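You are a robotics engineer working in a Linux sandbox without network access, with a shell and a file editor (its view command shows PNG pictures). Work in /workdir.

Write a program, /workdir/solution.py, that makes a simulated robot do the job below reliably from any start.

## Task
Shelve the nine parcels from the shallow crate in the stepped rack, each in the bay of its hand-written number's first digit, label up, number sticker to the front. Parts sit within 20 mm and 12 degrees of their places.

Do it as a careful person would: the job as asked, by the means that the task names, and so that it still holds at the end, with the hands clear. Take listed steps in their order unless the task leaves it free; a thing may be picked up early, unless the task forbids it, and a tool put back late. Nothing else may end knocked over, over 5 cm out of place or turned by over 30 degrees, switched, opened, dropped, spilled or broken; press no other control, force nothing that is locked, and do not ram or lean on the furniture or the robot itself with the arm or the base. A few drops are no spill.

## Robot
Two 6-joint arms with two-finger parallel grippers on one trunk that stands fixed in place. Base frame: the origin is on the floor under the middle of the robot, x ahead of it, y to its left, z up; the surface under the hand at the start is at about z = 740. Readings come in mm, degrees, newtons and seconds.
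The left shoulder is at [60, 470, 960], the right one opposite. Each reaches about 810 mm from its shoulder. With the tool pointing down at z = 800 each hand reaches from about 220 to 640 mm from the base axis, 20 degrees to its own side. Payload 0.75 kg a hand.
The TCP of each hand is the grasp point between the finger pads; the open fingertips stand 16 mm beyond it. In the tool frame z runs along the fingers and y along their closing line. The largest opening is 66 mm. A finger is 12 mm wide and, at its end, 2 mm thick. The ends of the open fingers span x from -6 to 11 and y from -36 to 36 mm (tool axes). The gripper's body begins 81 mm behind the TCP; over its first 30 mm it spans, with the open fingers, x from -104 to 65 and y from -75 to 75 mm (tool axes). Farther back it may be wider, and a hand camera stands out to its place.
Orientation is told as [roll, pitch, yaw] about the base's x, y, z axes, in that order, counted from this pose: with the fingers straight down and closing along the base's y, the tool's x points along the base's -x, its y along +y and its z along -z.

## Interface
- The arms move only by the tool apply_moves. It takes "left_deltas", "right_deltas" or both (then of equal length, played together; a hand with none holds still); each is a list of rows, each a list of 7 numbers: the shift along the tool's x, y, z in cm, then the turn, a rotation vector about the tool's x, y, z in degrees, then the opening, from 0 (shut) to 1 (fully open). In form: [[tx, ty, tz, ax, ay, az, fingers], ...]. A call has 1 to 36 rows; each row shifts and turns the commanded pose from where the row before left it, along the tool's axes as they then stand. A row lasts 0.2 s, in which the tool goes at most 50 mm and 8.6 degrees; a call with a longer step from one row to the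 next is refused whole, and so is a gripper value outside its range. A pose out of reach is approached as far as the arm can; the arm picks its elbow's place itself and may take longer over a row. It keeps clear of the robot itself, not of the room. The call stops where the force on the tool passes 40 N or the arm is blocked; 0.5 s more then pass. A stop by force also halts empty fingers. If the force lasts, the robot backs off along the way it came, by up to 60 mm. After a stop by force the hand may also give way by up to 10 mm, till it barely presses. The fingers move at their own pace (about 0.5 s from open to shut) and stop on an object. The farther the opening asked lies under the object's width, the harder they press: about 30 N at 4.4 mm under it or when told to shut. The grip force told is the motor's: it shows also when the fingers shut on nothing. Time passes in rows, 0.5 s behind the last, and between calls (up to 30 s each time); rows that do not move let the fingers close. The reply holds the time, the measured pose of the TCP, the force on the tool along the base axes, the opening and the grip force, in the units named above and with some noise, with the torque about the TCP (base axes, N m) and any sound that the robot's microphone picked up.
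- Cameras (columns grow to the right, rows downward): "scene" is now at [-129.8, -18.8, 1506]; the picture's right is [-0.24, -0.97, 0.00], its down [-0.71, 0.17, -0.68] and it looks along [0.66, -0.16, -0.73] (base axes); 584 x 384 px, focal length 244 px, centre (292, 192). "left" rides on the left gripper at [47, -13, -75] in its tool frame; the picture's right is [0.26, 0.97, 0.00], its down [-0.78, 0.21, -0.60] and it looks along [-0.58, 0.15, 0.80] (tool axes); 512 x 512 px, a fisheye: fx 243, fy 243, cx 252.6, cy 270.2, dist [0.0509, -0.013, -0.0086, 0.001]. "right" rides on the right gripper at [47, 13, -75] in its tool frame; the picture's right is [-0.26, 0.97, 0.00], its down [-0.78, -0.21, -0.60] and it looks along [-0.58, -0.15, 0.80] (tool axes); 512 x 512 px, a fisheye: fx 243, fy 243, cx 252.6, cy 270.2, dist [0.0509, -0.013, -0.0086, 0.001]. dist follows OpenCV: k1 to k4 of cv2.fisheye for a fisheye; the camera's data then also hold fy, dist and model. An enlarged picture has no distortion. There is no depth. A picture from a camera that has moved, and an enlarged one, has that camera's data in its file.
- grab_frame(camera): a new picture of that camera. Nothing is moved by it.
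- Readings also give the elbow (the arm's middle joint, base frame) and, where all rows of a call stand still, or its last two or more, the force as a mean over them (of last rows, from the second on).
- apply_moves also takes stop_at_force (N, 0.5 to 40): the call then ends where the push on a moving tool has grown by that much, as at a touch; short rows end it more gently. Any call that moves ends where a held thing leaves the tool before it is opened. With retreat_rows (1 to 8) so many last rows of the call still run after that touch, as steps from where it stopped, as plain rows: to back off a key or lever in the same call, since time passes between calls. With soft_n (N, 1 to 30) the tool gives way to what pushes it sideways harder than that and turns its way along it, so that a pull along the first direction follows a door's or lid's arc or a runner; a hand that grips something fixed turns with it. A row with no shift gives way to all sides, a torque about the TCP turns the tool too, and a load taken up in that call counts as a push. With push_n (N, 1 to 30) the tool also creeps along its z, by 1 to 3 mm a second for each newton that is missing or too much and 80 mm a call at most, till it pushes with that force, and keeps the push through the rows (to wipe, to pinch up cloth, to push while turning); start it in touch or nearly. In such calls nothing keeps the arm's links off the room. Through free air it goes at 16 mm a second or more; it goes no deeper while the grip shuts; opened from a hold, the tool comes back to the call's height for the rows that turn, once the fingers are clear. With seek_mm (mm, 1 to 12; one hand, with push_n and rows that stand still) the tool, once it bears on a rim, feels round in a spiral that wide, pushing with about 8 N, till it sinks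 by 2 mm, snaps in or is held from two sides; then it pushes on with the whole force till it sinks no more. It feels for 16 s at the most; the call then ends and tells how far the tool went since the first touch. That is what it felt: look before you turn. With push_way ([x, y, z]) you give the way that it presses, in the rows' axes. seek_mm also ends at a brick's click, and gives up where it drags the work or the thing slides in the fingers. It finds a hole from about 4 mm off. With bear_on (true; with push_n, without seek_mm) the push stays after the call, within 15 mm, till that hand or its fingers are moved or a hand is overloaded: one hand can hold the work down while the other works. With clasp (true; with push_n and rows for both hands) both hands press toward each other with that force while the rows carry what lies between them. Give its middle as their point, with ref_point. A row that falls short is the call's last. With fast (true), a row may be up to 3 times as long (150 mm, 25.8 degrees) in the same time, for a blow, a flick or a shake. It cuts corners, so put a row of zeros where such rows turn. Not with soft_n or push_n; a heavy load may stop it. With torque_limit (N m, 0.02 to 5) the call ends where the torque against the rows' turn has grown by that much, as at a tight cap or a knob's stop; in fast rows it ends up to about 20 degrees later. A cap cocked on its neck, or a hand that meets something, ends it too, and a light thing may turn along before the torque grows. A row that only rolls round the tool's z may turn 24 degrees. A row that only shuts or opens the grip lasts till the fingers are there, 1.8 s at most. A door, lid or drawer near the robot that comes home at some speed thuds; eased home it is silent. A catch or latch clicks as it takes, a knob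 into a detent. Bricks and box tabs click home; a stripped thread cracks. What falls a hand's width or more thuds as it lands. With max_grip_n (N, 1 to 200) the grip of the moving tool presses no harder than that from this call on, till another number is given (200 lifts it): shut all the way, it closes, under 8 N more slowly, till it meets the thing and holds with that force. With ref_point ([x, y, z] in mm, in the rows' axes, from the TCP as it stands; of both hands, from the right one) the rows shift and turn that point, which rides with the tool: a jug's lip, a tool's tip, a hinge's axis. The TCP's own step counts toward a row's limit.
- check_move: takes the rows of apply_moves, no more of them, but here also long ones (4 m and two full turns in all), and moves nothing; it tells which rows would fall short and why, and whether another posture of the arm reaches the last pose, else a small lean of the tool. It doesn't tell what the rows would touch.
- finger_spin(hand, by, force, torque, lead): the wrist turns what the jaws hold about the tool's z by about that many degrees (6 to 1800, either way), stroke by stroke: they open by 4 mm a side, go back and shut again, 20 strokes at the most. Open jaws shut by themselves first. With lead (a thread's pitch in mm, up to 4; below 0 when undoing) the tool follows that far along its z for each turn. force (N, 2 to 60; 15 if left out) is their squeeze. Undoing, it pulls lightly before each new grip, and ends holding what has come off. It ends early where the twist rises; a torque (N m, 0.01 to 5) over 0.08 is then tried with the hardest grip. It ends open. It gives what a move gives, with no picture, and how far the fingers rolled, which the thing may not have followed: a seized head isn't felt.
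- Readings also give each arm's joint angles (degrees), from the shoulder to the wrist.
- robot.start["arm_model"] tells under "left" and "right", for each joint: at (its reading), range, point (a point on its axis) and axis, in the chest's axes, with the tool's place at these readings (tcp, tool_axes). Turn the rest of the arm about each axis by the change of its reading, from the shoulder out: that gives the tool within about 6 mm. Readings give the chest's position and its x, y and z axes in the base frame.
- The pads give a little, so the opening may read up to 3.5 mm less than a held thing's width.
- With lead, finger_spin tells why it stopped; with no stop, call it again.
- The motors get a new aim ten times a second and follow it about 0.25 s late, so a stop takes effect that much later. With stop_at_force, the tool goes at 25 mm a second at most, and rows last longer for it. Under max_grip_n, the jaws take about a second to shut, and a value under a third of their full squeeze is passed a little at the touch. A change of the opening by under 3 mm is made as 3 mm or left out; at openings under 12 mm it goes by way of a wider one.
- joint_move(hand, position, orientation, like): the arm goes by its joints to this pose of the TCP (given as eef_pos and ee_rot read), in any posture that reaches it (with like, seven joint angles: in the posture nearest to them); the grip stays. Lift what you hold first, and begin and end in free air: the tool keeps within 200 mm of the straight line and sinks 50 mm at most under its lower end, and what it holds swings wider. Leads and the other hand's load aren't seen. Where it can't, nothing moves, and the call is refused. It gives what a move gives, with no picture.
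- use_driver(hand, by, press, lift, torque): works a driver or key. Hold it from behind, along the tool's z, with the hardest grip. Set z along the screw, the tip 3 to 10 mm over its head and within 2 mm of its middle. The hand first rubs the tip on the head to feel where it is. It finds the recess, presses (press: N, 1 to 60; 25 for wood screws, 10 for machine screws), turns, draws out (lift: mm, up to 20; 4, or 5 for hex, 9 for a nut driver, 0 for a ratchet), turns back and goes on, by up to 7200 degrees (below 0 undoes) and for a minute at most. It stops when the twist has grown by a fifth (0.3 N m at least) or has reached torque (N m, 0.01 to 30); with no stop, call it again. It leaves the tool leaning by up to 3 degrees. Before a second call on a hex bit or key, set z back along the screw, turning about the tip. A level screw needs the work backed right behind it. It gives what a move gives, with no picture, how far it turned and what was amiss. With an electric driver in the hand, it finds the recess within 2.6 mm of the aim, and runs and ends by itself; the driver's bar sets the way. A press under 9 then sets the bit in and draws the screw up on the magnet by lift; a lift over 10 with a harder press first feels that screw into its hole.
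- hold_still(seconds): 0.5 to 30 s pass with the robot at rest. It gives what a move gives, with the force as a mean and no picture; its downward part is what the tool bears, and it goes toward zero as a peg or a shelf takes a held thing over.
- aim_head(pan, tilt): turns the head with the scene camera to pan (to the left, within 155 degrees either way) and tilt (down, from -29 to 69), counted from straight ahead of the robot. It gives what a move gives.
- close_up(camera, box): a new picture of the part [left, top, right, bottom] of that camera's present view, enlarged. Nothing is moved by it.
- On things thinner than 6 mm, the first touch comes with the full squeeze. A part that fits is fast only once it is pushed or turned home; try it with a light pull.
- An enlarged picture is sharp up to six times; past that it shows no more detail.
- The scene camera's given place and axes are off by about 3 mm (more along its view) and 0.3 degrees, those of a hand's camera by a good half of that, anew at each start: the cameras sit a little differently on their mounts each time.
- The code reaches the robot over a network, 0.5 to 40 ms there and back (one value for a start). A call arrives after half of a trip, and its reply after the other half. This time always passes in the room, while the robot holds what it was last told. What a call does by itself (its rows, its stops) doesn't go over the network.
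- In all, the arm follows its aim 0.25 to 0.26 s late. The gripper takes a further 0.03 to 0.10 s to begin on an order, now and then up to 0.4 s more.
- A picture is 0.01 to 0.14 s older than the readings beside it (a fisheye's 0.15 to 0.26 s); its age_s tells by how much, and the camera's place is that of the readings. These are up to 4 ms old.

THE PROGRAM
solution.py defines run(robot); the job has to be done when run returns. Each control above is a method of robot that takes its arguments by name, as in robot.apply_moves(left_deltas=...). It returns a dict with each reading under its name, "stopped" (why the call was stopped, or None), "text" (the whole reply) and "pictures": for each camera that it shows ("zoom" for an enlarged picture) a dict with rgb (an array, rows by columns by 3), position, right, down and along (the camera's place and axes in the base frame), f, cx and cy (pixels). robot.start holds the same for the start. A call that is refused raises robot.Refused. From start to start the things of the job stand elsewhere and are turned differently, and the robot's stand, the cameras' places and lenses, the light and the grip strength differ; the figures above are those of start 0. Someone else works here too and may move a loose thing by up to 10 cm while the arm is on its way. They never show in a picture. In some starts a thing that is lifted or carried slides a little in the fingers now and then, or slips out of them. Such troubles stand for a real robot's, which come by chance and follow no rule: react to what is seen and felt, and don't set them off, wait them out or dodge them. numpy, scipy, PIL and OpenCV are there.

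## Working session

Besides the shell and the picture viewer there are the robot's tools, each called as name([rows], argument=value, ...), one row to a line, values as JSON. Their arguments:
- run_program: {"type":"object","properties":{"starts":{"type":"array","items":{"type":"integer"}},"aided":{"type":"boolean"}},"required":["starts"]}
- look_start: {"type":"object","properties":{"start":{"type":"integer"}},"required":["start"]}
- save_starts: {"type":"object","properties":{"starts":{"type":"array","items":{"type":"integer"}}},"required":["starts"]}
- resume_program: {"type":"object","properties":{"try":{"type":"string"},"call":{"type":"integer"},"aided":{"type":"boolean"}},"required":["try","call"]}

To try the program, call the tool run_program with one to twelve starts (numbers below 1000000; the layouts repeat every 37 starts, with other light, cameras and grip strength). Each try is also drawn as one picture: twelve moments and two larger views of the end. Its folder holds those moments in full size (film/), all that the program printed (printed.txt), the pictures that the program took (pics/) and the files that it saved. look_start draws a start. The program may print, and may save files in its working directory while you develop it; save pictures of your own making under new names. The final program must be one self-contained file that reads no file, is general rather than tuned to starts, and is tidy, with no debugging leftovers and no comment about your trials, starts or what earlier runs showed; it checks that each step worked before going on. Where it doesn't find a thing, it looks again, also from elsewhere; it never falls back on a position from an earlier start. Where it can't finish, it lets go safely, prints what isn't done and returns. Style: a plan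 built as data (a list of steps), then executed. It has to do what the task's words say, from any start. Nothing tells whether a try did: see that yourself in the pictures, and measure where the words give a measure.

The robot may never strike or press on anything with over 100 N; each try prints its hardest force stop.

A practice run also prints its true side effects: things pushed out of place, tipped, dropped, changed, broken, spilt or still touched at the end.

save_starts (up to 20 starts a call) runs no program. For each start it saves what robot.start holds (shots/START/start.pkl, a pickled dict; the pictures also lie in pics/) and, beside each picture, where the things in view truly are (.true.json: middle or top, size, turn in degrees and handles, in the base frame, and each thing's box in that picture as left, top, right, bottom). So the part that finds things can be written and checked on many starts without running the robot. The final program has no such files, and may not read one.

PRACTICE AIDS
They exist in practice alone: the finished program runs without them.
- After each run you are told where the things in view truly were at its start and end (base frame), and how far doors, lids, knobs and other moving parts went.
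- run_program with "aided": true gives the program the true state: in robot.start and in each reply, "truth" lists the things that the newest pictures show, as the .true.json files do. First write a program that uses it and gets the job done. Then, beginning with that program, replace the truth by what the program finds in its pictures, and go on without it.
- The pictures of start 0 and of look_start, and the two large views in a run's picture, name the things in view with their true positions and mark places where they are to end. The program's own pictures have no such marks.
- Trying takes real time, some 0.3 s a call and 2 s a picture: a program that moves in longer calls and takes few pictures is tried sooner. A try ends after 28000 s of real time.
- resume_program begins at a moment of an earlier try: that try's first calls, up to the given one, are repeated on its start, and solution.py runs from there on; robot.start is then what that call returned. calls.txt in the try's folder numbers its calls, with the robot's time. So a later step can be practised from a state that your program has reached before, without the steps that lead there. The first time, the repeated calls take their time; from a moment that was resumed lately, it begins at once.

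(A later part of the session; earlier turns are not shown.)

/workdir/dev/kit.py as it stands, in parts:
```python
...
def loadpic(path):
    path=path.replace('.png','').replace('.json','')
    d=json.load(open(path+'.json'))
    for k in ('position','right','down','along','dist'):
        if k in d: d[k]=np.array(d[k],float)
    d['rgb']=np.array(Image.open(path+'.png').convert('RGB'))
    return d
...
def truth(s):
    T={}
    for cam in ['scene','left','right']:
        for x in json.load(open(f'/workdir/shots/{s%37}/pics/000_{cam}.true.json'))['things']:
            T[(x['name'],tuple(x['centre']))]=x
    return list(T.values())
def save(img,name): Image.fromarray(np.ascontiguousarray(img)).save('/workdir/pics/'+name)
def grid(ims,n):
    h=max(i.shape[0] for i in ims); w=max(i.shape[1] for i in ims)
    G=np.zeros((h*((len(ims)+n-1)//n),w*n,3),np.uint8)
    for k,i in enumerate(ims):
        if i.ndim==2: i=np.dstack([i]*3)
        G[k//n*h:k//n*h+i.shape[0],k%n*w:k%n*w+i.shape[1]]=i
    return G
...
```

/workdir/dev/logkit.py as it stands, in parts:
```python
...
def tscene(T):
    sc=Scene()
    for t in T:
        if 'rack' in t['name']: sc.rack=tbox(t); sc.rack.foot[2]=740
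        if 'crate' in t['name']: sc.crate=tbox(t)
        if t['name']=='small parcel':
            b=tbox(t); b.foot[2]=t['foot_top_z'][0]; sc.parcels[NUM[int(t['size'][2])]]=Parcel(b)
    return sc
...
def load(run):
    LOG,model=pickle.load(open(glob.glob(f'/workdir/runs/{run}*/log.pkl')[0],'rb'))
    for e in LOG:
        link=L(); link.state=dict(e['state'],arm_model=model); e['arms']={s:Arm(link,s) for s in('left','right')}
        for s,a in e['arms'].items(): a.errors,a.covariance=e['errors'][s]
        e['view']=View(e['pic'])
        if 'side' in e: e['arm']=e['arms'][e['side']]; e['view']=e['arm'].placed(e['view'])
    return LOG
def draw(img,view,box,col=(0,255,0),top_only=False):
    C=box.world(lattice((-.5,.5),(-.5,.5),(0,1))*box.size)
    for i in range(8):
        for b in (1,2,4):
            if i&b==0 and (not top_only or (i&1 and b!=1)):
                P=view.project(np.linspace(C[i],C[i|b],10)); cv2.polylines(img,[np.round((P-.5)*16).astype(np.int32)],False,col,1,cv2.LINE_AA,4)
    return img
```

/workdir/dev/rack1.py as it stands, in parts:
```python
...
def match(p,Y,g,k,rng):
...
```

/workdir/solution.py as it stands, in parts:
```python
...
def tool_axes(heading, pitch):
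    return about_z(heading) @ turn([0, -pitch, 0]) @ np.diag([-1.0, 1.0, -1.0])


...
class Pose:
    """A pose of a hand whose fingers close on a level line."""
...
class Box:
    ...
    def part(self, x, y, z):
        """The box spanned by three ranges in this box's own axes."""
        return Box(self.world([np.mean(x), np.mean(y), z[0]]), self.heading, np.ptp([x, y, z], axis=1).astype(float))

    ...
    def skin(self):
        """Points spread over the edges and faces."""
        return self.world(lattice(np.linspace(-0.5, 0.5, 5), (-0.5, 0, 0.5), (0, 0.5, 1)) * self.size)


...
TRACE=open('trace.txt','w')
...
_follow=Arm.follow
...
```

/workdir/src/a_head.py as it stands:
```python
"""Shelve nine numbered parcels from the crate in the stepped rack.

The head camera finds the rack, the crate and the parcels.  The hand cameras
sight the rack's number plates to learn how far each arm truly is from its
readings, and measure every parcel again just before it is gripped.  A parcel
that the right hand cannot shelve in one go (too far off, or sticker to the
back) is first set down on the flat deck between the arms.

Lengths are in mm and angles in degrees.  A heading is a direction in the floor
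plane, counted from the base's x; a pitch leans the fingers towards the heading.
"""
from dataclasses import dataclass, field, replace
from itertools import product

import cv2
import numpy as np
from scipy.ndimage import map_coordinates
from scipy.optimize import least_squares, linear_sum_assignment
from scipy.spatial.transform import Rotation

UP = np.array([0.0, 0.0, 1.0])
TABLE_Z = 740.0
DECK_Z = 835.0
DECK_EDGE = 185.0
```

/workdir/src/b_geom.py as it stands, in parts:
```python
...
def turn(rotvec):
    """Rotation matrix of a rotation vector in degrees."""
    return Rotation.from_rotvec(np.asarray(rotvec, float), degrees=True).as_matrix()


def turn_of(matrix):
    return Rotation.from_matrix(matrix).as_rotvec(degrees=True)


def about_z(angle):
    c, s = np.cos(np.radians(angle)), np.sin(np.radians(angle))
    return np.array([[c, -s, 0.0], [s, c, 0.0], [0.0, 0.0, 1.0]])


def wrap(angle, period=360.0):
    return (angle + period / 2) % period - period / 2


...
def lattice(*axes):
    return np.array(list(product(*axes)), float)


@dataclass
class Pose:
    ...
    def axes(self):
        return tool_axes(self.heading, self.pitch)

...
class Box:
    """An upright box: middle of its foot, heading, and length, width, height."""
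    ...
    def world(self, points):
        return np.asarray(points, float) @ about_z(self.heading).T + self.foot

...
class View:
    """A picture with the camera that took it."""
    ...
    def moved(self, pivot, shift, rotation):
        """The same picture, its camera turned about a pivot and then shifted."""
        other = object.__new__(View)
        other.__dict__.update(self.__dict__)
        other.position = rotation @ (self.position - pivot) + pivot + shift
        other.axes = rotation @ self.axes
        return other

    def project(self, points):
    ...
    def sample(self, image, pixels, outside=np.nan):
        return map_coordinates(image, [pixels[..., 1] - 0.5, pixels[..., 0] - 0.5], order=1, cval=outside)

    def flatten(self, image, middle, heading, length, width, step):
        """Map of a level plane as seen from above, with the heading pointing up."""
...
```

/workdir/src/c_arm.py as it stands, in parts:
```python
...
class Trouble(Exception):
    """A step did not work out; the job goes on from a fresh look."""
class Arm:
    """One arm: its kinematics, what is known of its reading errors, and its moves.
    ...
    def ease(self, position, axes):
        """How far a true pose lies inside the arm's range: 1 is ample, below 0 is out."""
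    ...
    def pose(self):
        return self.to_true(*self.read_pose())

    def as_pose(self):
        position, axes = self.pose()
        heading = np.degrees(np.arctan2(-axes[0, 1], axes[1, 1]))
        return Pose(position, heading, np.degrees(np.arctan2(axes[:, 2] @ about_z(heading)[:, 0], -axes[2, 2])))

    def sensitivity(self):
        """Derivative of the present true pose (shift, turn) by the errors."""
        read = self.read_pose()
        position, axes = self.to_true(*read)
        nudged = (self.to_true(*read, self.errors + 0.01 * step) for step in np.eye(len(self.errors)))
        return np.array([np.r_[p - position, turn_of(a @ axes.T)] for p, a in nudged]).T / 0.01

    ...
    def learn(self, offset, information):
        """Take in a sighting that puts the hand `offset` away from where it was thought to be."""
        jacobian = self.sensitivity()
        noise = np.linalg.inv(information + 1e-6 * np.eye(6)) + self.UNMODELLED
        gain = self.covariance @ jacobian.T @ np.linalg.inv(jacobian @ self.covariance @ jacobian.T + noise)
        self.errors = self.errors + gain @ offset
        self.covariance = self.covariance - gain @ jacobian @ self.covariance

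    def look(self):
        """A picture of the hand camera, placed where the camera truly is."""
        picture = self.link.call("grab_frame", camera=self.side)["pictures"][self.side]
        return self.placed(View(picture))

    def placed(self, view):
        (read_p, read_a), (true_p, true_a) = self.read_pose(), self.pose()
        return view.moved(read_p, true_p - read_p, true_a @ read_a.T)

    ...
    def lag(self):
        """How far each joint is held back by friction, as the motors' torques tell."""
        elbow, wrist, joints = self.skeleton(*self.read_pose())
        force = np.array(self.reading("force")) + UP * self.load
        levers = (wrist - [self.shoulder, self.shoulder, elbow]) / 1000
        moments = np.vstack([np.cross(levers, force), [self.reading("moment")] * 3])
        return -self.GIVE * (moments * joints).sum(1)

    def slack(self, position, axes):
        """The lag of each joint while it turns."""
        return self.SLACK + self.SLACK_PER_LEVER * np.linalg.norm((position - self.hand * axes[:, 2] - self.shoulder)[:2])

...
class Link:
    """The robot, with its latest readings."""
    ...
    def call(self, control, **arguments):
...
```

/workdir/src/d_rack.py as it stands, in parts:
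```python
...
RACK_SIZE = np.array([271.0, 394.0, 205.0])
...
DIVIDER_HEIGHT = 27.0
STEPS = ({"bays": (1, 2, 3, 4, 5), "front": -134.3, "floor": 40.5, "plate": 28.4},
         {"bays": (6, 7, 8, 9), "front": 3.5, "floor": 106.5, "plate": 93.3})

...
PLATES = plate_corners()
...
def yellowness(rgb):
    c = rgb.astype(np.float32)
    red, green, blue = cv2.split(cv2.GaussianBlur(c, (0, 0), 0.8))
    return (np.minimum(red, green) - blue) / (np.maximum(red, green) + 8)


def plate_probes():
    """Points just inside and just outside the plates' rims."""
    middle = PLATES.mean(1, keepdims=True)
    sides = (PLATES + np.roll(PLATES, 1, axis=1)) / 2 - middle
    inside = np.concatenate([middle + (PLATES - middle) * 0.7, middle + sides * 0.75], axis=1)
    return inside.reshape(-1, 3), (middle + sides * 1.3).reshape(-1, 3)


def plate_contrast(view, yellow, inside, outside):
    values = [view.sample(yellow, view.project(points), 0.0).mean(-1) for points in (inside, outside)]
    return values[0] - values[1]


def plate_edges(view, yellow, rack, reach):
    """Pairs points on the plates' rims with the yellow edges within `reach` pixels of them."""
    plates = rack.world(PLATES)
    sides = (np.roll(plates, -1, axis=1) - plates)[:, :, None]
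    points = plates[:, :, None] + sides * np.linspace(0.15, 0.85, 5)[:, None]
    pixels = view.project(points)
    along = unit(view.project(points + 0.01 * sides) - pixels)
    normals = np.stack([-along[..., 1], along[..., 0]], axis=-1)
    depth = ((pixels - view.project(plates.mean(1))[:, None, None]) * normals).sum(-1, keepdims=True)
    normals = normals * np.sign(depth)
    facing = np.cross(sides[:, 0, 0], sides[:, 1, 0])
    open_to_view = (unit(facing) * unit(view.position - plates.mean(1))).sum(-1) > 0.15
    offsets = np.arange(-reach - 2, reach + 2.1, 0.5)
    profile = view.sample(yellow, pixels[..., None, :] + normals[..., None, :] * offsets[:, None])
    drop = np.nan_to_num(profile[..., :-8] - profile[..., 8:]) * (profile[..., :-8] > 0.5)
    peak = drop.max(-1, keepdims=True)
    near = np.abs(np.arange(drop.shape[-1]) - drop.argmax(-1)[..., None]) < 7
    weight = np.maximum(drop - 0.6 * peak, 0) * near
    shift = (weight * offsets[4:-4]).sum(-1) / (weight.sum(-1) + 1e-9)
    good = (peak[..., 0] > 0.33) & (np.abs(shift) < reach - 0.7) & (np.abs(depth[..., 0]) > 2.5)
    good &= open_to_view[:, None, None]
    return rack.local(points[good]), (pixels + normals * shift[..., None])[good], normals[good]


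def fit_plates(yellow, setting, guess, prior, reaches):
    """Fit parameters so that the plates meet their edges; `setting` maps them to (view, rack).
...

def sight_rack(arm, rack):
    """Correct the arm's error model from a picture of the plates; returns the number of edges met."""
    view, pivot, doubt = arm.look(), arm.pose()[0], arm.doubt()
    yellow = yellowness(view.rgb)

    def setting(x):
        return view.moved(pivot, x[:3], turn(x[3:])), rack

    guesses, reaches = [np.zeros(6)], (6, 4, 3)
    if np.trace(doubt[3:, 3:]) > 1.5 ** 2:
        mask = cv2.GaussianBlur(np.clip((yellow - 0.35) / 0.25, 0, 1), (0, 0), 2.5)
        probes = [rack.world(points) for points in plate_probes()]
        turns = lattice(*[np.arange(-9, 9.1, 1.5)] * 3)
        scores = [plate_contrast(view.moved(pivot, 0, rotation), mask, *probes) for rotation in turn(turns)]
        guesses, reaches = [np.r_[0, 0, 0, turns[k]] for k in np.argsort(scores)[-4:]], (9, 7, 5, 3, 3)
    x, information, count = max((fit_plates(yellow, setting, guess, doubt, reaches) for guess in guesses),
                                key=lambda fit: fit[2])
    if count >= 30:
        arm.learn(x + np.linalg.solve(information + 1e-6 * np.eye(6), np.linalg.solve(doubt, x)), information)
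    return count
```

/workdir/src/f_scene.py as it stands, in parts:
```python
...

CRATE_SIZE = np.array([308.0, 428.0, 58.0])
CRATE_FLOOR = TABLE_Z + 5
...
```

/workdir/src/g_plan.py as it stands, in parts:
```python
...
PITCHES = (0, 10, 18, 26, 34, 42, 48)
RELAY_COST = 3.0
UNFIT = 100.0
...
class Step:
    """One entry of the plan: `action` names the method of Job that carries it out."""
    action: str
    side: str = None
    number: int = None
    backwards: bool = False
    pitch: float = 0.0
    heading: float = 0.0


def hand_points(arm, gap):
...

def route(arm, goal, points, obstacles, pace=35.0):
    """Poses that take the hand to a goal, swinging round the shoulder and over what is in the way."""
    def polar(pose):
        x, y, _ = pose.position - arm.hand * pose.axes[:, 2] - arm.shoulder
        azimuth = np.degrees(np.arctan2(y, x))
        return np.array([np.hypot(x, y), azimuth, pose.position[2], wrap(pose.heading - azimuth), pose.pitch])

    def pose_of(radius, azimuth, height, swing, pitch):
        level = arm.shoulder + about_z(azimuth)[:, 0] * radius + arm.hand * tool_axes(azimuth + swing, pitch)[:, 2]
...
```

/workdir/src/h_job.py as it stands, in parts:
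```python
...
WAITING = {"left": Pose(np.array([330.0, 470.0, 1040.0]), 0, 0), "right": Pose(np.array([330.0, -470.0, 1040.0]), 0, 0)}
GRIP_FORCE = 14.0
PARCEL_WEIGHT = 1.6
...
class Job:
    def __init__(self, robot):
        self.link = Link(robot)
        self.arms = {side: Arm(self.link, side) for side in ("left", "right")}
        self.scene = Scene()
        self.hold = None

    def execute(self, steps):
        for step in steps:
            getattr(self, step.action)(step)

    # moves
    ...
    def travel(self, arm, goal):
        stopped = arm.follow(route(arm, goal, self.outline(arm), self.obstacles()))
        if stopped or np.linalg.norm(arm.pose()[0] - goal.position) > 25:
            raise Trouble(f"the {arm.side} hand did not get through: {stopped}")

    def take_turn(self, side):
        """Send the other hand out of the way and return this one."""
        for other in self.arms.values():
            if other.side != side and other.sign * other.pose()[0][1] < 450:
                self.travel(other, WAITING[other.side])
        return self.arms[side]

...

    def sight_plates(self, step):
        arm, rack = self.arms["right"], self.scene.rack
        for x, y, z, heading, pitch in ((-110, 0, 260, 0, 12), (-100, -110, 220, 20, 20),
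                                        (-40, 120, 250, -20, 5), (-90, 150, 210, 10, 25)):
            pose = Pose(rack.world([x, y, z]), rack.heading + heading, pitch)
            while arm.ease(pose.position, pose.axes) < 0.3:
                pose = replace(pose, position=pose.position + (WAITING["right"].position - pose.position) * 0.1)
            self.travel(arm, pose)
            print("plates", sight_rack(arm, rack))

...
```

View /workdir/pics/a.png

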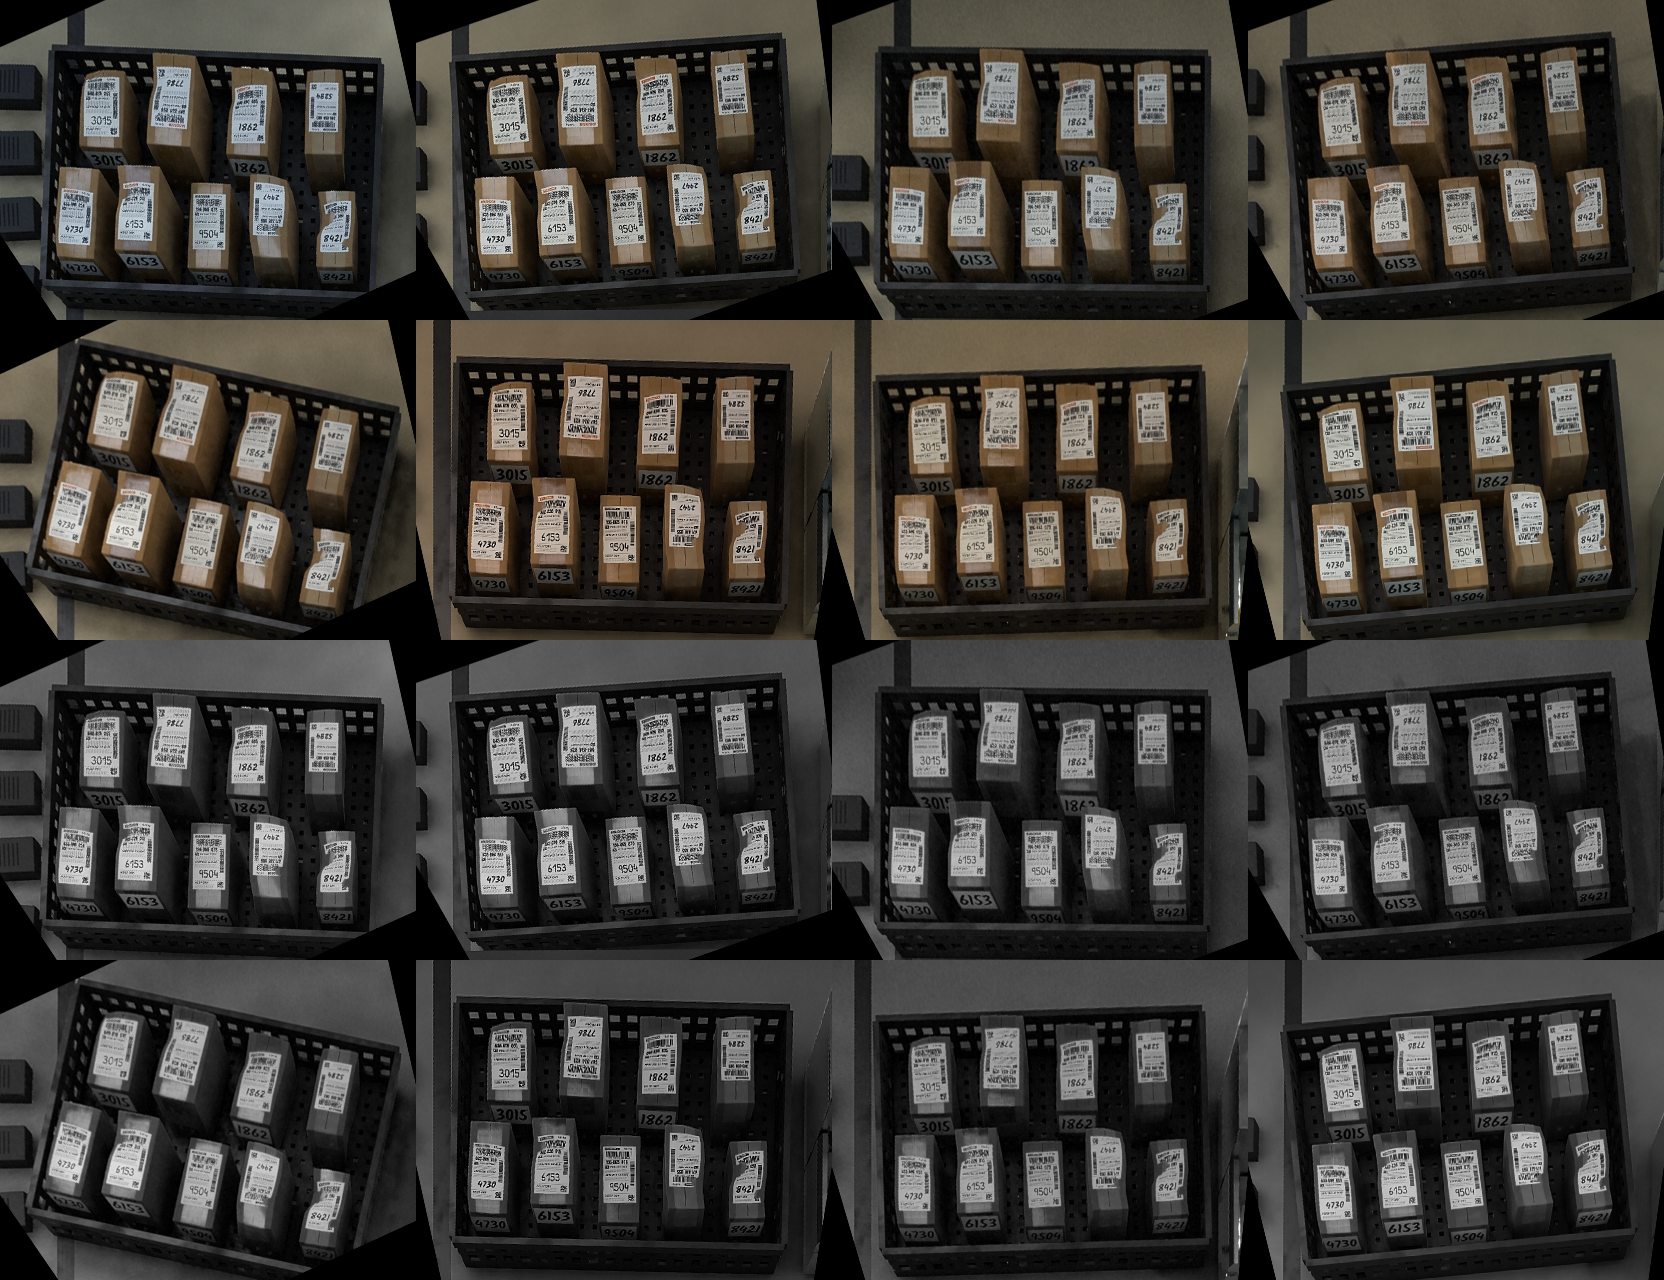

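```bash
cd /workdir; python - <<'EOF'
p='/workdir/src/d_rack.py'; s=open(p).read()
a=s.index("def plate_contrast("); b=s.index("def plate_edges(")
s=s[:a]+s[b:]
a=s.index("def sight_rack(")
s=s[:a]+'''def plate_mask(yellow, blur):
    return cv2.GaussianBlur(np.clip((yellow - 0.35) / 0.25, 0, 1), (0, 0), blur)


def spot_rack(view):
    """Rough place of the rack anywhere on the table."""
    inside, outside = plate_probes()
    spots = lattice(np.arange(250, 660, 10), np.arange(-700, 700, 10), [TABLE_Z])
    return Box(*best_place(view, plate_mask(yellowness(view.rgb), 1.0), PLATES.mean(1), outside[::2], spots,
                           range(-24, 25, 6)), RACK_SIZE)


def fit_rack(view, rough):
    """Exact place of the rack in an enlarged picture, or None."""
    yellow = yellowness(view.rgb)
    inside, outside = plate_probes()
    spots = rough.foot + lattice(np.arange(-96, 97, 6), np.arange(-96, 97, 6), [0])
    foot, heading = best_place(view, plate_mask(yellow, 2.0), inside[::2], outside, spots,
                               rough.heading + np.arange(-12, 13, 2))

    def setting(x):
        return view, Box(foot + [x[0], x[1], 0], heading + x[2], RACK_SIZE)

    x, _, count = fit_plates(yellow, setting, np.zeros(3), np.diag([20.0, 20.0, 5.0]) ** 2, (7, 5, 3, 3))
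    return setting(x)[1] if count >= 40 else None


def sight_rack(arm, rack):
    """Correct the arm's error model from a picture of the plates; returns the number of edges met."""
    view, pivot, doubt = arm.look(), arm.pose()[0], arm.doubt()
    yellow = yellowness(view.rgb)

    def setting(x):
        return view.moved(pivot, x[:3], turn(x[3:])), rack

    guesses, reaches = [np.zeros(6)], (6, 4, 3)
    if np.trace(doubt[3:, 3:]) > 1.5 ** 2:
        turns = best_turns(view, pivot, plate_mask(yellow, 2.5), *(rack.world(points) for points in plate_probes()))
        guesses, reaches = [np.r_[0, 0, 0, spin] for spin in turns[:4]], (9, 7, 5, 3, 3)
    x, information, count = max((fit_plates(yellow, setting, guess, doubt, reaches) for guess in guesses),
                                key=lambda fit: fit[2])
    if count >= 30:
        arm.learn(x, information)
    return count
'''
s=s.replace('"floor": 40.5','"floor": 40.2').replace('"floor": 106.5','"floor": 105.7') if False else s
open(p,'w').write(s)
p='/workdir/src/c_arm.py'; s=open(p).read()
s=s.replace('''        """Take in a sighting that puts the hand `offset` away from where it was thought to be."""
        jacobian = self.sensitivity()
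        noise = np.linalg.inv(information + 1e-6 * np.eye(6)) + self.UNMODELLED
        gain = self.covariance @ jacobian.T @ np.linalg.inv(jacobian @ self.covariance @ jacobian.T + noise)
        self.errors = self.errors + gain @ offset
''','''        """Take in a sighting whose best fit, given the present doubt, moves the hand by `offset`."""
        jacobian, scatter = self.sensitivity(), np.linalg.inv(information + 1e-6 * np.eye(6))
        seen = offset + scatter @ np.linalg.solve(self.doubt(), offset)
        gain = self.covariance @ jacobian.T @ np.linalg.inv(self.doubt() + scatter)
        self.errors = self.errors + gain @ seen
''')
open(p,'w').write(s)
p='/workdir/src/b_geom.py'; s=open(p).read()
s+='''

def contrast(view, image, inside, outside):
    """How much brighter an image is at one set of points than at another."""
    values = [view.sample(image, view.project(points), 0.0).mean(-1) for points in (inside, outside)]
    return values[0] - values[1]


def best_place(view, image, inside, outside, spots, headings):
    """The spot and heading at which a pattern of points shows the most contrast."""
    scores = np.array([contrast(view, image, *(spots[:, None] + points @ about_z(heading).T
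                                               for points in (inside, outside))) for heading in headings])
    row, column = np.unravel_index(scores.argmax(), scores.shape)
    return spots[column], float(headings[row])


def best_turns(view, pivot, image, inside, outside):
    """Small turns of a camera, ranked by the contrast that a pattern of points then shows."""
    turns = lattice(*[np.arange(-9, 9.1, 1.5)] * 3)
    turned_back = [(points - pivot) @ turn(turns) + pivot for points in (inside, outside)]
    return turns[np.argsort(-contrast(view, image, *turned_back))]
'''
open(p,'w').write(s)
p='/workdir/src/a_head.py'; s=open(p).read()
s=s.replace("DECK_Z = 835.0","DECK_Z = 833.0")
open(p,'w').write(s)
EOF
cat > src/e_parcels.py <<'EOF'


# ---------------------------------------------------------------- the crate and the parcels

CRATE_SIZE = np.array([308.0, 428.0, 58.0])
CRATE_FLOOR = TABLE_Z + 5
CRATE_WALL = 10.0
USUAL_PARCEL = np.array([108.0, 52.0, 68.0])


def find_crate(view, spots, headings):
    """The place at which the crate's dark rim stands out best from the table round it."""
    grey = cv2.GaussianBlur(view.rgb.max(-1).astype(np.float32), (0, 0), 1.0)
    dark = -np.clip(grey / np.median(grey), 0.5, 0.95)
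    half, height = CRATE_SIZE[:2] / 2, CRATE_SIZE[2]
    run = np.linspace(-0.9, 0.9, 7)
    sides = np.vstack([lattice([1], run), lattice(run, [-1, 1]), lattice([-1], run)])
    normals = np.where(np.abs(sides) == 1, sides, 0)
    rim = np.c_[sides * half - normals * 4, np.full(len(sides), height)]
    hidden_foot = (normals * (spots.mean(0)[:2] + sides * half - view.position[:2])).sum(1) > 0
    beyond = np.c_[sides * half + normals * 7, height * hidden_foot]
    return Box(*best_place(view, dark, rim, beyond, spots, headings), CRATE_SIZE)


def whiteness(picture, radius):
    """Paper-white parts of a picture, 0 to 1, with the print on them filled in."""
    blue = cv2.GaussianBlur(picture.min(-1), (0, 0), 0.7)
    disc = cv2.getStructuringElement(cv2.MORPH_ELLIPSE, (2 * radius + 1,) * 2)
    filled = cv2.morphologyEx(blue, cv2.MORPH_CLOSE, disc)
    return filled.astype(np.float32), (filled - blue).astype(np.float32)


def find_labels(view, middle, length, width):
    """Boxes of the usual size under the printed labels that lie near a level patch."""
    flat = view.flatten(view.rgb, middle, 0, length, width, 1.0)
    white, ink = whiteness(flat, 3)
    level = np.percentile(white, 98)
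    printed = cv2.dilate((ink > 0.17 * level).astype(np.uint8), np.ones((9, 9), np.uint8))
    mask = ((white > 0.62 * level) & (printed > 0)).astype(np.uint8)
    mask = cv2.morphologyEx(cv2.morphologyEx(mask, cv2.MORPH_CLOSE, np.ones((5, 5))), cv2.MORPH_OPEN, np.ones((9, 9)))
    boxes = []
    for outline in cv2.findContours(mask, cv2.RETR_EXTERNAL, cv2.CHAIN_APPROX_NONE)[0]:
        (column, row), (across, along), angle = cv2.minAreaRect(outline)
        if across > along:
            across, along, angle = along, across, angle + 90
        if 24 < across < 56 and 48 < along < 105 and cv2.contourArea(outline) > 0.55 * across * along:
            top = middle + [length / 2 - row - 0.5, width / 2 - column - 0.5, 0]
            boxes.append(Box(top - UP * USUAL_PARCEL[2], wrap(-angle, 180), USUAL_PARCEL.copy()))
    return boxes
EOF
python - <<'EOF'
p='/workdir/src/f_scene.py'; s=open(p).read()
a=s.index("CRATE_SIZE ="); b=s.index("@dataclass")
s=s[:a]+s[b:]
open(p,'w').write(s)
EOF
cd dev; cat > t2.py <<'EOF'
from logkit import *
from kit import loadpic
ims=[]
for s in [3,5,18,23,29,41,1000,0]:
    f=sorted(glob.glob(f'../runs/007_start{s}/pics/*_zoom.png')); v=View(loadpic(f[0])); sc=tscene(truth(s))
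    W=[View(loadpic(x)) for x in sorted(glob.glob(f'../runs/007_start{s}/pics/*_scene.png'))]
    t0=time.time(); r=spot_rack(W[2]); t1=time.time(); r2=fit_rack(View(loadpic(f[3])),r); t2=time.time()
    c=find_crate(W[1],lattice(np.arange(250,700,10),np.arange(-500,600,10),[TABLE_Z]),range(-30,31,5)); t3=time.time()
    c2=find_crate(v,c.foot+lattice(np.arange(-30,31,2),np.arange(-30,31,2),[0]),c.heading+np.arange(-8,9))
    print(s,'rack',r.foot-sc.rack.foot,r.heading,r2 and ((r2.foot-sc.rack.foot),round(r2.heading,2)),'crate',c.foot-sc.crate.foot,c.heading-sc.crate.heading,c2.foot-sc.crate.foot,c2.heading-sc.crate.heading,np.round([t1-t0,t2-t1,t3-t2],1))
    B=find_labels(v,c2.foot+UP*73,440,540); im=v.rgb.copy()
    for b in B: draw(im,v,b,top_only=True)
    print(len(B),[round(wrap(b.heading-min(sc.parcels.values(),key=lambda p:np.linalg.norm(p.box.top-b.top)).box.heading,180),1) for b in B])
    ims.append(im)
save(grid(ims,3),'a.png')
EOF
python t2.py
```

```text
3 rack [-5. -5.  0.] 0.0 (array([-3.42,  1.67,  0.  ]), np.float64(-0.29)) crate [ -16. -378.    0.] 2.0 [  -6. -392.    0.] 7.0 [0.3 0.2 0.4]
2 [-6.3, 1.0]
5 rack [  5. -15.   0.] 0.0 (array([ 1.16, -0.42,  0.  ]), np.float64(0.35)) crate [163.   3.   0.] -4.0 [159.  17.   0.] 1.0 [0.3 0.2 0.4]
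4 [2.0, 0.2, -0.0, -2.0]
18 rack [4. 5. 0.] 0.0 (array([0.26, 0.57, 0.  ]), np.float64(0.14)) crate [-3. -5.  0.] 1.0 [-3. -3.  0.] 1.0 [0.3 0.2 0.4]
9 [-1.0, 1.0, 2.0, -1.2, -1.0, 2.0, 1.0, -1.0, 2.0]
23 rack [5. 5. 0.] 0.0 (array([ 4.44, -1.53,  0.  ]), np.float64(-0.12)) crate [4. 0. 0.] 0.0 [ 0. -2.  0.] 0.0 [0.3 0.2 0.4]
9 [-0.2, 1.8, -2.8, -7.0, -2.6, 2.1, -0.7, -4.0, -1.8]
29 rack [-6.  5.  0.] 0.0 (array([-4.21, -0.72,  0.  ]), np.float64(0.01)) crate [ 103. -694.    0.] 12.0 [  73. -724.    0.] 4.0 [0.3 0.2 0.4]
0 []
41 rack [  5. -15.   0.] 0.0 (array([ 7.87, -2.11,  0.  ]), np.float64(-0.28)) crate [5. 1. 0.] 1.0 [11. -1.  0.] 0.0 [0.3 0.2 0.4]
9 [-9.7, 1.0, 1.1, -1.3, 0.0, 3.0, 0.0, 1.0, -0.0]
1000 rack [-5. -5.  0.] 0.0 (array([-2.21, -1.77,  0.  ]), np.float64(0.14)) crate [-2. 19.  0.] -2.0 [ -4. -11.   0.] 0.0 [0.3 0.3 0.3]
9 [0.0, -2.0, -3.0, -2.0, -3.0, 1.3, 1.1, -3.0, 0.0]
0 rack [-6. -5.  0.] 0.0 (array([-4.1 , -1.45,  0.  ]), np.float64(-0.38)) crate [-22.   6.   0.] -6.0 [-4. -6.  0.] 0.0 [0.3 0.2 0.4]
9 [-0.4, 1.3, -2.6, -5.5, -0.7, 1.6, 0.8, -0.7, -1.0]
```

View /workdir/pics/a.png

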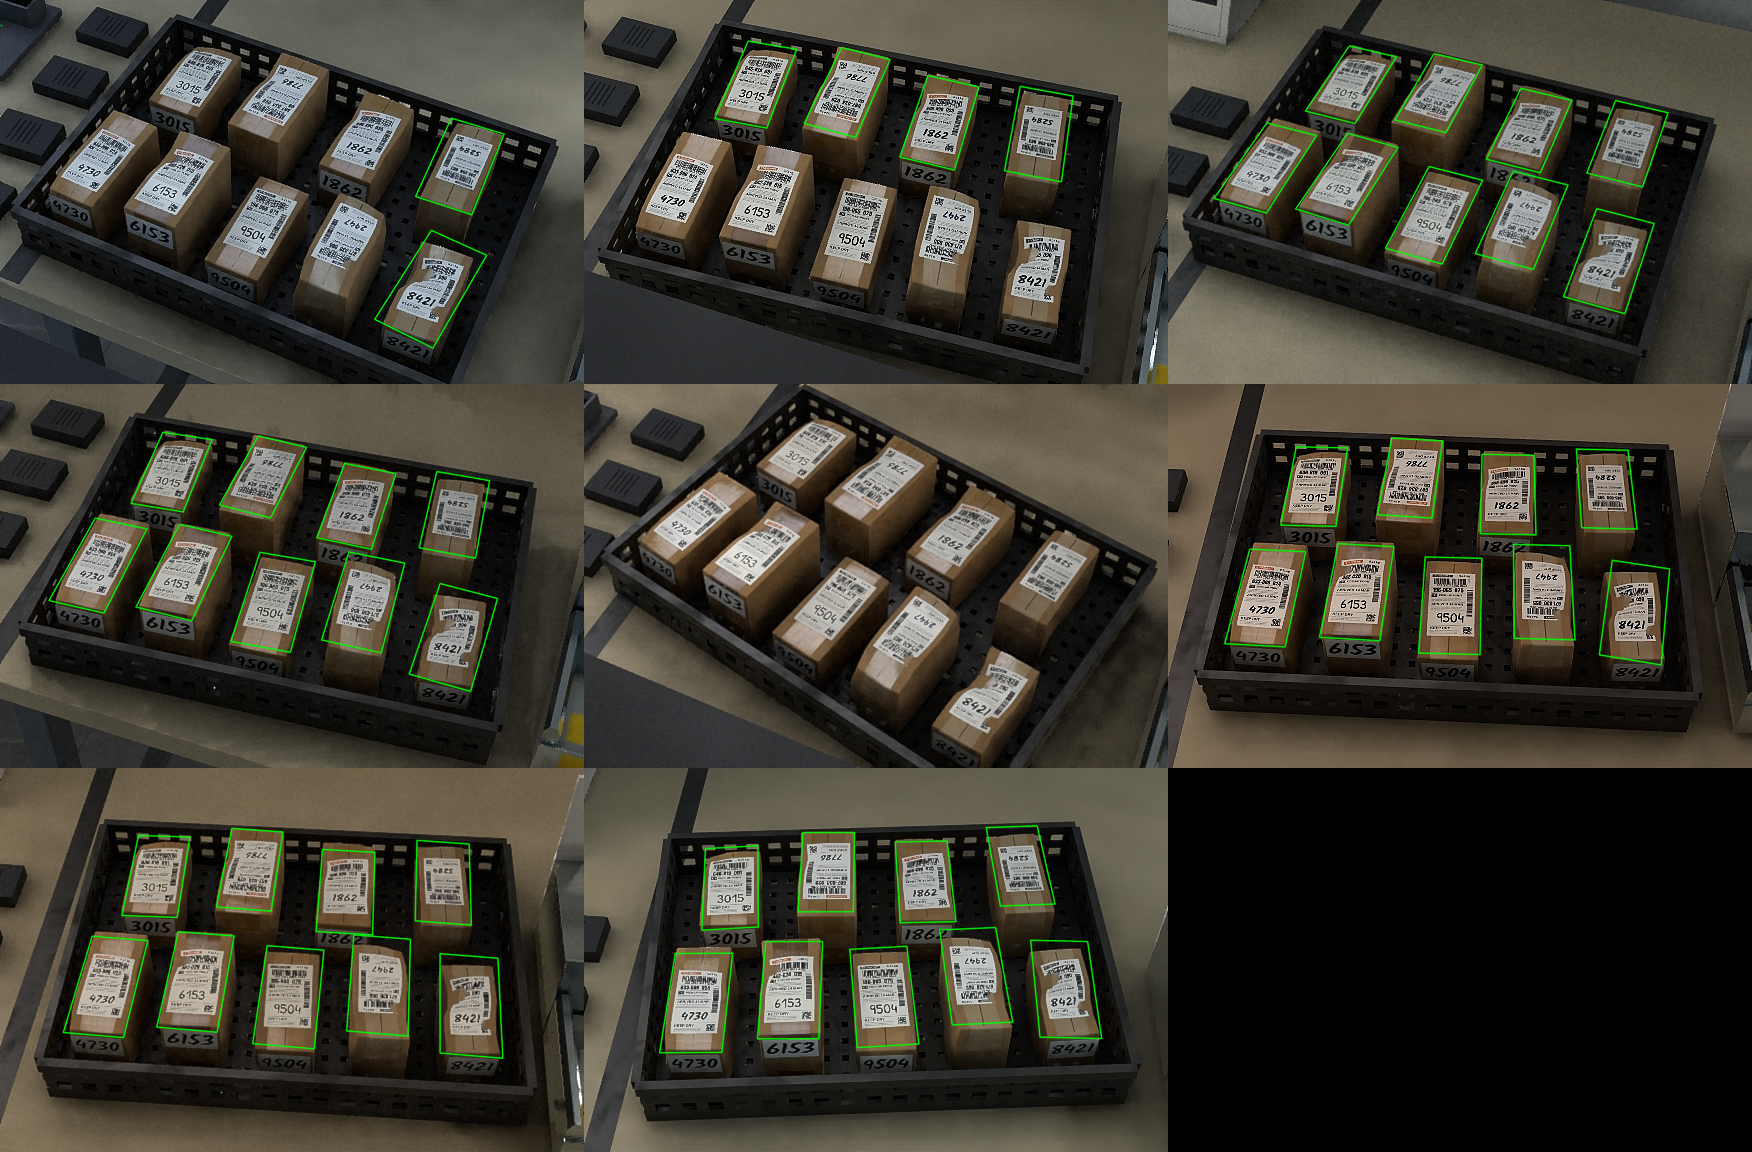

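```bash
cd /workdir; python - <<'EOF'
p='/workdir/src/e_parcels.py'; s=open(p).read()
s=s.replace('''USUAL_PARCEL = np.array([108.0, 52.0, 68.0])
''','''USUAL_PARCEL = np.array([108.0, 52.0, 68.0])
TOP_PATCH = np.array([160.0, 90.0])
TOP_STEP = 0.5
PRINT_PATCH = np.array([84.0, 44.0])


@dataclass
class Parcel:
    """The box heads away from the number sticker; `tops` are pictures of it from above, in its own axes."""
    box: Box
    tops: list = field(default_factory=list)
    height_doubt: float = 15.0
    shelved: bool = False
''')
a=s.index("def find_crate("); b=s.index("    grey = cv2")
s=s[:a]+'''def find_crate(view, labels):
    """The place round the labels at which the crate's dark rim stands out best from the table."""
    middle = [*np.mean([box.top for box in labels], axis=0)[:2], TABLE_Z]
    spots = middle + lattice(np.arange(-45, 46, 3), np.arange(-45, 46, 3), [0])
    headings = np.median([box.heading for box in labels]) + np.arange(-8, 9)
'''+s[b:]
s=s.replace("(spots.mean(0)[:2] + sides","(middle[:2] + sides")
s+='''

def top_picture(view, box, step=TOP_STEP):
    return view.flatten(view.rgb, box.top, box.heading, *TOP_PATCH, step)


def print_pattern(picture, step):
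    """The print in a picture, without the light and shade across it."""
    grey = picture.astype(np.float32).mean(-1)
    return cv2.GaussianBlur(grey, (0, 0), 0.9 / step) - cv2.GaussianBlur(grey, (0, 0), 7 / step)


def peak_of(scores):
    """Row and column of the highest score, to a fraction of a pixel."""
    place = np.array(np.unravel_index(scores.argmax(), scores.shape))
    padded, fine = np.pad(scores, 1, mode="edge"), []
    for axis in np.eye(2, dtype=int):
        before, here, after = (padded[tuple(place + 1 + k * axis)] for k in (-1, 0, 1))
        fine.append((before - after) / min(2 * (before + after - 2 * here), -1e-9))
    return place + fine


def match_top(view, top, box, reach, swings=(0,)):
    """Where near a box a picture of a parcel's top fits best: (likeness, box)."""
    margin = ((TOP_PATCH - PRINT_PATCH) / 2).astype(int)
    small = cv2.resize(top, tuple(TOP_PATCH[::-1].astype(int)), interpolation=cv2.INTER_AREA)
    pattern = print_pattern(small, 1.0)[margin[0]:-margin[0], margin[1]:-margin[1]]
    found = []
    for swing in swings:
        flat = view.flatten(view.rgb, box.top, box.heading + swing, *(PRINT_PATCH + 2 * reach + 24), 1.0)
        scores = cv2.matchTemplate(print_pattern(flat, 1.0)[12:-12, 12:-12], pattern, cv2.TM_CCOEFF_NORMED)
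        shift = about_z(box.heading + swing) @ [*(reach - peak_of(scores)), 0]
        found.append((float(scores.max()), Box(box.foot + shift, box.heading + swing, box.size)))
    return max(found, key=lambda match: match[0])


def raised(box, eye, rise):
    """A box made taller, its top kept on the line of sight from an eye."""
    shift = (box.top - eye) * rise / (box.top - eye)[2]
    return Box(box.foot + shift * [1, 1, 0], box.heading, box.size + UP * rise)


def sight_labels(arm, parcels, head):
    """From a hand's picture of labels seen in the head's view, learn the arm's errors and the parcels' heights."""
    view, pivot, doubt = arm.look(), arm.pose()[0], arm.doubt()
    x = np.zeros(6 + len(parcels))
    whiten = np.linalg.cholesky(np.linalg.inv(block_diag(doubt, *[p.height_doubt ** 2 for p in parcels]))).T
    if np.trace(doubt[3:, 3:]) > 1.5 ** 2:
        white = cv2.GaussianBlur(whiteness(view.rgb, 2)[0], (0, 0), 2.5)
        probes = lattice((-22, 0, 22), (-10, 10), [0]), lattice((-30, 0, 30), (-38, 38), [0])
        x[3:6] = best_turns(view, pivot, white, *(np.vstack([p.box.world(points + UP * p.box.size[2]) for p in parcels])
                                                  for points in probes))[0]

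    def setting(x):
        return view.moved(pivot, x[:3], turn(x[3:6])), [raised(p.box, head.position, rise) for p, rise in zip(parcels, x[6:])]

    def misses(x):
        moved, boxes = setting(x)
        return ((moved.project([box.top for box in boxes]) - pixels) * trust[:, None]).ravel()

    for reach in (32, 14, 8):
        moved, boxes = setting(x)
        matches = [match_top(moved, top_picture(head, box), box, reach) for box in boxes]
        pixels = moved.project([box.top for _, box in matches])
        trust = np.array([0.8 * (likeness > 0.5) for likeness, _ in matches])
        fit = least_squares(lambda x: np.r_[misses(x), whiten @ x], x, loss="soft_l1", diff_step=1e-3, x_scale="jac")
        x = fit.x
    agreeing = (np.abs(misses(x)).reshape(-1, 2).max(1) < 2.5) & (trust > 0)
    if agreeing.sum() >= 4:
        spread = np.linalg.inv(fit.jac.T @ fit.jac)
        arm.learn(x[:6], np.linalg.inv(spread[:6, :6]) - np.linalg.inv(doubt))
        for parcel, box, variance in zip(parcels, setting(x)[1], np.diag(spread)[6:]):
            parcel.box, parcel.height_doubt = box, max(np.sqrt(variance), 1.5)
    return int(agreeing.sum())
'''
s=s.replace("diff_step=1e-3, x_scale=\"jac\"","x_scale=\"jac\"")
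open(p,'w').write(s)
p='/workdir/src/f_scene.py'; s=open(p).read()
a=s.index("@dataclass\nclass Parcel"); b=s.index("@dataclass\nclass Scene")
s=s[:a]+s[b:]
open(p,'w').write(s)
p='/workdir/src/a_head.py'; s=open(p).read()
s=s.replace("from scipy.ndimage","from scipy.linalg import block_diag\nfrom scipy.ndimage")
open(p,'w').write(s)
EOF
cd dev; cat > t3.py <<'EOF'
from logkit import *
from kit import loadpic
G=load('015'); sc=tscene(truth(0))
head=View(loadpic(sorted(glob.glob(f'../runs/007_start0/pics/*_zoom.png'))[0]))
head=head.moved(np.zeros(3),np.array([4.1,1.45,0]),np.eye(3))
P=[Parcel(b) for b in find_labels(head,sc.crate.foot+UP*73,440,540)]
T=[min(sc.parcels.values(),key=lambda p:np.linalg.norm(p.box.top-q.box.top)).box for q in P]
print(np.array([t.size[2] for t in T]))
st={}
for e in G[4:10]:
    a=e['arm']
    if a.side in st: a.errors,a.covariance=st[a.side]
    a.look=lambda a=a,e=e:a.placed(View(e['pic'])); p0,a0=a.pose(); t0=time.time()
    n=sight_labels(a,P,head); st[a.side]=a.errors,a.covariance; p1,a1=a.pose()
    print(a.side,n,p1-p0,turn_of(a1@a0.T),np.array([p.box.size[2]-t.size[2] for p,t in zip(P,T)]),round(time.time()-t0,1),np.array([match_top(a.look(),top_picture(head,p.box),p.box,8)[0] for p in P]))
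print([round(p.height_doubt,1) for p in P])
EOF
python t3.py
```

```text
[69. 55. 81. 59. 77. 57. 61. 73. 65.]
right 7 [-0.17 -0.97 -0.02] [-0.06  0.04 -0.07] [ 3.86  5.36  4.03  3.46  3.61 11.    6.03 -5.    4.14] 0.2 [0.89 0.73 0.88 0.91 0.88 0.1  0.87 0.15 0.91]
right 7 [ 0.47 -1.11  0.15] [ 0.04  0.08 -0.  ] [ 4.12  4.86  4.1   2.2   3.98 11.    5.77 -5.    7.63] 0.2 [0.67 0.63 0.57 0.92 0.89 0.08 0.86 0.49 0.92]
right 8 [-0.78  0.55 -1.02] [-0.02  0.03 -0.06] [4.12 4.71 4.05 2.28 3.8  5.93 5.32 4.32 4.58] 0.2 [0.23 0.94 0.66 0.81 0.91 0.89 0.93 0.52 0.88]
left 8 [0.25 4.49 5.67] [-0.22  0.75  0.38] [4.09 4.74 4.17 2.3  3.78 5.61 4.72 4.14 4.58] 0.3 [0.88 0.92 0.88 0.88 0.85 0.85 0.53 0.86 0.12]
left 7 [ 0.88 -0.19  0.44] [0.05 0.16 0.  ] [4.14 4.69 4.26 2.32 3.78 5.63 4.46 4.46 4.58] 0.2 [0.93 0.71 0.9  0.7  0.48 0.87 0.54 0.9  0.07]
left 8 [-1.53 -1.48  0.09] [-0.   -0.1  -0.04] [4.04 4.65 4.2  2.32 3.51 4.97 4.43 4.35 3.93] 0.2 [0.88 0.92 0.88 0.16 0.85 0.88 0.6  0.91 0.94]
[np.float64(1.5), 1.5, 1.5, np.float64(1.7), 1.5, np.float64(2.7), np.float64(2.9), np.float64(3.8), np.float64(3.0)]
```

```bash
cd /workdir; python - <<'EOF'
p='/workdir/src/c_arm.py'; s=open(p).read()
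s+='''
    def grab(self, camera):
        return View(self.call("grab_frame", camera=camera)["pictures"][camera])

    def enlarge(self, camera, view, points):
        """An enlarged picture of the part of a camera's view that holds some points."""
        pixels = np.clip(view.project(points), 0, view.rgb.shape[1::-1])
        box = [int(value) for value in (*pixels.min(0), *np.ceil(pixels.max(0)))]
        return View(self.call("close_up", camera=camera, box=box)["pictures"]["zoom"])
'''
s=s.replace('''        picture = self.link.call("grab_frame", camera=self.side)["pictures"][self.side]
        return self.placed(View(picture))
''','''        return self.placed(self.link.grab(self.side))
''')
open(p,'w').write(s)
p='/workdir/src/g_plan.py'; s=open(p).read()
s=s.replace('''def route(arm''','''def outlook(arm, point, distance, heading):
    """A pose from which the hand camera sees a point clear of the fingers, as nearly from above as can be."""
    choices = lattice(range(0, 61, 5), range(-60, 61, 15), (0, 50, 100, 200))
    for pitch, swing, farther in sorted(choices, key=lambda choice: np.abs(choice) @ [1, 0.3, 0.15]):
        axes = tool_axes(heading + swing, pitch)
        pose = Pose(point - axes @ [CAMERA_SEAT[0], 0, CAMERA_SEAT[1] + distance + farther], heading + swing, pitch)
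        if pose.position[2] > point[2] + 90 and arm.ease(pose.position, pose.axes) > 0.4:
            return pose
    raise Trouble(f"the {arm.side} hand has no view of {point.round()}")


def route(arm''').replace("RELAY_COST = 3.0","CAMERA_SEAT = (47.0, -75.0)\nRELAY_COST = 3.0")
s=s.replace("    heading: float = 0.0\n","    heading: float = 0.0\n    distance: float = 0.0\n")
open(p,'w').write(s)
p='/workdir/src/h_job.py'; s=open(p).read()
s=s.replace('''        self.hold = None

    def execute''','''        self.hold = None
        self.head = None
        self.crate_view = None
        self.close_views = []

    def execute''')
s=s.replace('''    def sight_plates(self, step):''','''    def enlarge(self, box):
        return self.link.enlarge("scene", self.head, box.skin())

    def find_rack(self, step):
        self.link.call("aim_head", pan=0, tilt=54)
        self.head = self.link.grab("scene")
        rough = spot_rack(self.head)
        self.scene.rack = fit_rack(self.enlarge(replace(rough, size=RACK_SIZE + [60, 60, -80])), rough)
        if self.scene.rack is None:
            raise Trouble("the rack is not to be seen")

    def find_parcels(self, step):
        patch = np.array([380.0, 500.0, USUAL_PARCEL[2] + 5])
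        for spot in TABLE_SPOTS:
            for _ in range(3):
                area = Box(np.array([*spot, TABLE_Z]), 0.0, patch)
                view = self.enlarge(area)
                labels = find_labels(view, area.top, *patch[:2] + 60)
                if len(labels) < 2:
                    break
                middle = np.mean([box.top[:2] for box in labels], axis=0)
                if len(labels) == BAYS and np.abs(middle - spot).max() < 40:
                    self.crate_view, self.scene.crate = view, find_crate(view, labels)
                    self.scene.parcels = {-k: Parcel(box) for k, box in enumerate(labels)}
                    return
                spot = middle
        raise Trouble("the nine parcels are not to be seen")

    def sight_parcels(self, step):
        arm, crate = self.take_turn(step.side), self.scene.crate
        self.travel(arm, outlook(arm, crate.top + UP * 15, step.distance, step.heading))
        print("labels", sight_labels(arm, list(self.scene.parcels.values()), self.crate_view))

    def photograph(self, step):
        arm = self.arms[step.side]
        view = arm.look()
        for parcel in self.scene.parcels.values():
            corners = parcel.box.part((-70, 70), (-42, 42), (parcel.box.size[2],) * 2).skin()
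            self.close_views.append((parcel, arm.placed(self.link.enlarge(arm.side, view, corners))))

    def sight_plates(self, step):''')
s=s.replace("GRIP_FORCE =","TABLE_SPOTS = ((470, 130), (470, 400), (470, -140), (300, 130))\nBAYS = 9\nGRIP_FORCE =")
open(p,'w').write(s)
EOF
cat > dev/hook.py <<'EOF'


import pickle
np.set_printoptions(suppress=True,linewidth=200,precision=1)
NUM={61:1,77:2,57:3,69:4,65:5,81:6,73:7,59:8,55:9}
def tbox(t): return Box(np.array([*t['centre'][:2],t['centre'][2]-t['size'][2]/2],float),t['yaw']+90,np.array(t['size'],float)[[1,0,2]])
LOG=[]; TRACE=open('trace.txt','w'); JOB=None
_call=Link.call; _init=Job.__init__; _execute=Job.execute; _follow=Arm.follow
def init(self,robot):
    global JOB
    _init(self,robot); JOB=self; LOG.append(('start',{},dict(robot.start),None))
def traced(self,control,**k):
    import copy
    r=_call(self,control,**k)
    extra=None
    if r.get('pictures'):
        extra=copy.deepcopy(dict(errors={s:(a.errors,a.covariance) for s,a in JOB.arms.items()},hold=JOB.hold and vars(JOB.hold),boxes={n:vars(p.box) for n,p in JOB.scene.parcels.items()},step=getattr(JOB,'now',None) and vars(JOB.now)))
    LOG.append((control,k,dict(r),extra)); n=len(LOG)-1
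    if control=='apply_moves':
        side='left' if 'left_deltas' in k else 'right'; rows=k[side+'_deltas']; a=JOB.arms[side]; P=a.as_pose()
        print(n,r['clock'],side,len(rows),{x:y for x,y in k.items() if 'deltas' not in x} or '',P.position,round(P.heading,1),round(P.pitch,1),'F',r[side+'_force'],'gap',r[side+'_finger_gap'],r[side+'_grip_force'],r['stopped'] or '',file=TRACE)
        extra=[l for l in r['text'].split('\n') if not any(l.startswith(x) for x in('clock','left_','right_','chest','head','stopped in')) and 'allow a turn' not in l]
        if extra: print('   TEXT',extra,file=TRACE)
    else: print(n,control,k,file=TRACE)
    TRACE.flush(); return r
def execute(self,steps):
    for s in steps: print('--',s,file=TRACE); self.now=s; _execute(self,[s])
def follow(self,poses,**k):
    r=_follow(self,poses,**k)
    if poses:
        p,a=self.pose(); print('        miss',((p-poses[-1][0])@about_z(self.as_pose().heading)),turn_of(a@poses[-1][1].T),(self.lag()/(self.slack(p,a)+1e-9)),file=TRACE)
    return r
Link.call=traced; Job.__init__=init; Job.execute=execute; Arm.follow=follow
def dump(): pickle.dump(LOG,open('log.pkl','wb'))
EOF
cat > dev/collect.py <<'EOF'
SURVEY=[Step('park','left'),Step('park','right'),Step('find_rack'),Step('find_parcels'),Step('sight_plates'),
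        Step('sight_parcels','right',heading=10,distance=280),Step('sight_parcels','right',heading=35,distance=340),Step('photograph','right'),
        Step('sight_parcels','left',heading=-30,distance=380),Step('sight_parcels','left',heading=10,distance=250),Step('sight_parcels','left',heading=-15,distance=330),Step('photograph','left')]
def run(robot):
    job=Job(robot)
    try: job.execute(SURVEY)
    finally: dump()
EOF
cat > dev/build.sh <<'EOF'
#!/bin/bash
cd /workdir
cat src/[a-y]_*.py "$@" > solution.py
python -c "import ast;ast.parse(open('/workdir/solution.py').read())" && wc -l solution.py
EOF
dev/build.sh dev/hook.py dev/collect.py
```

```text
1132 solution.py
```

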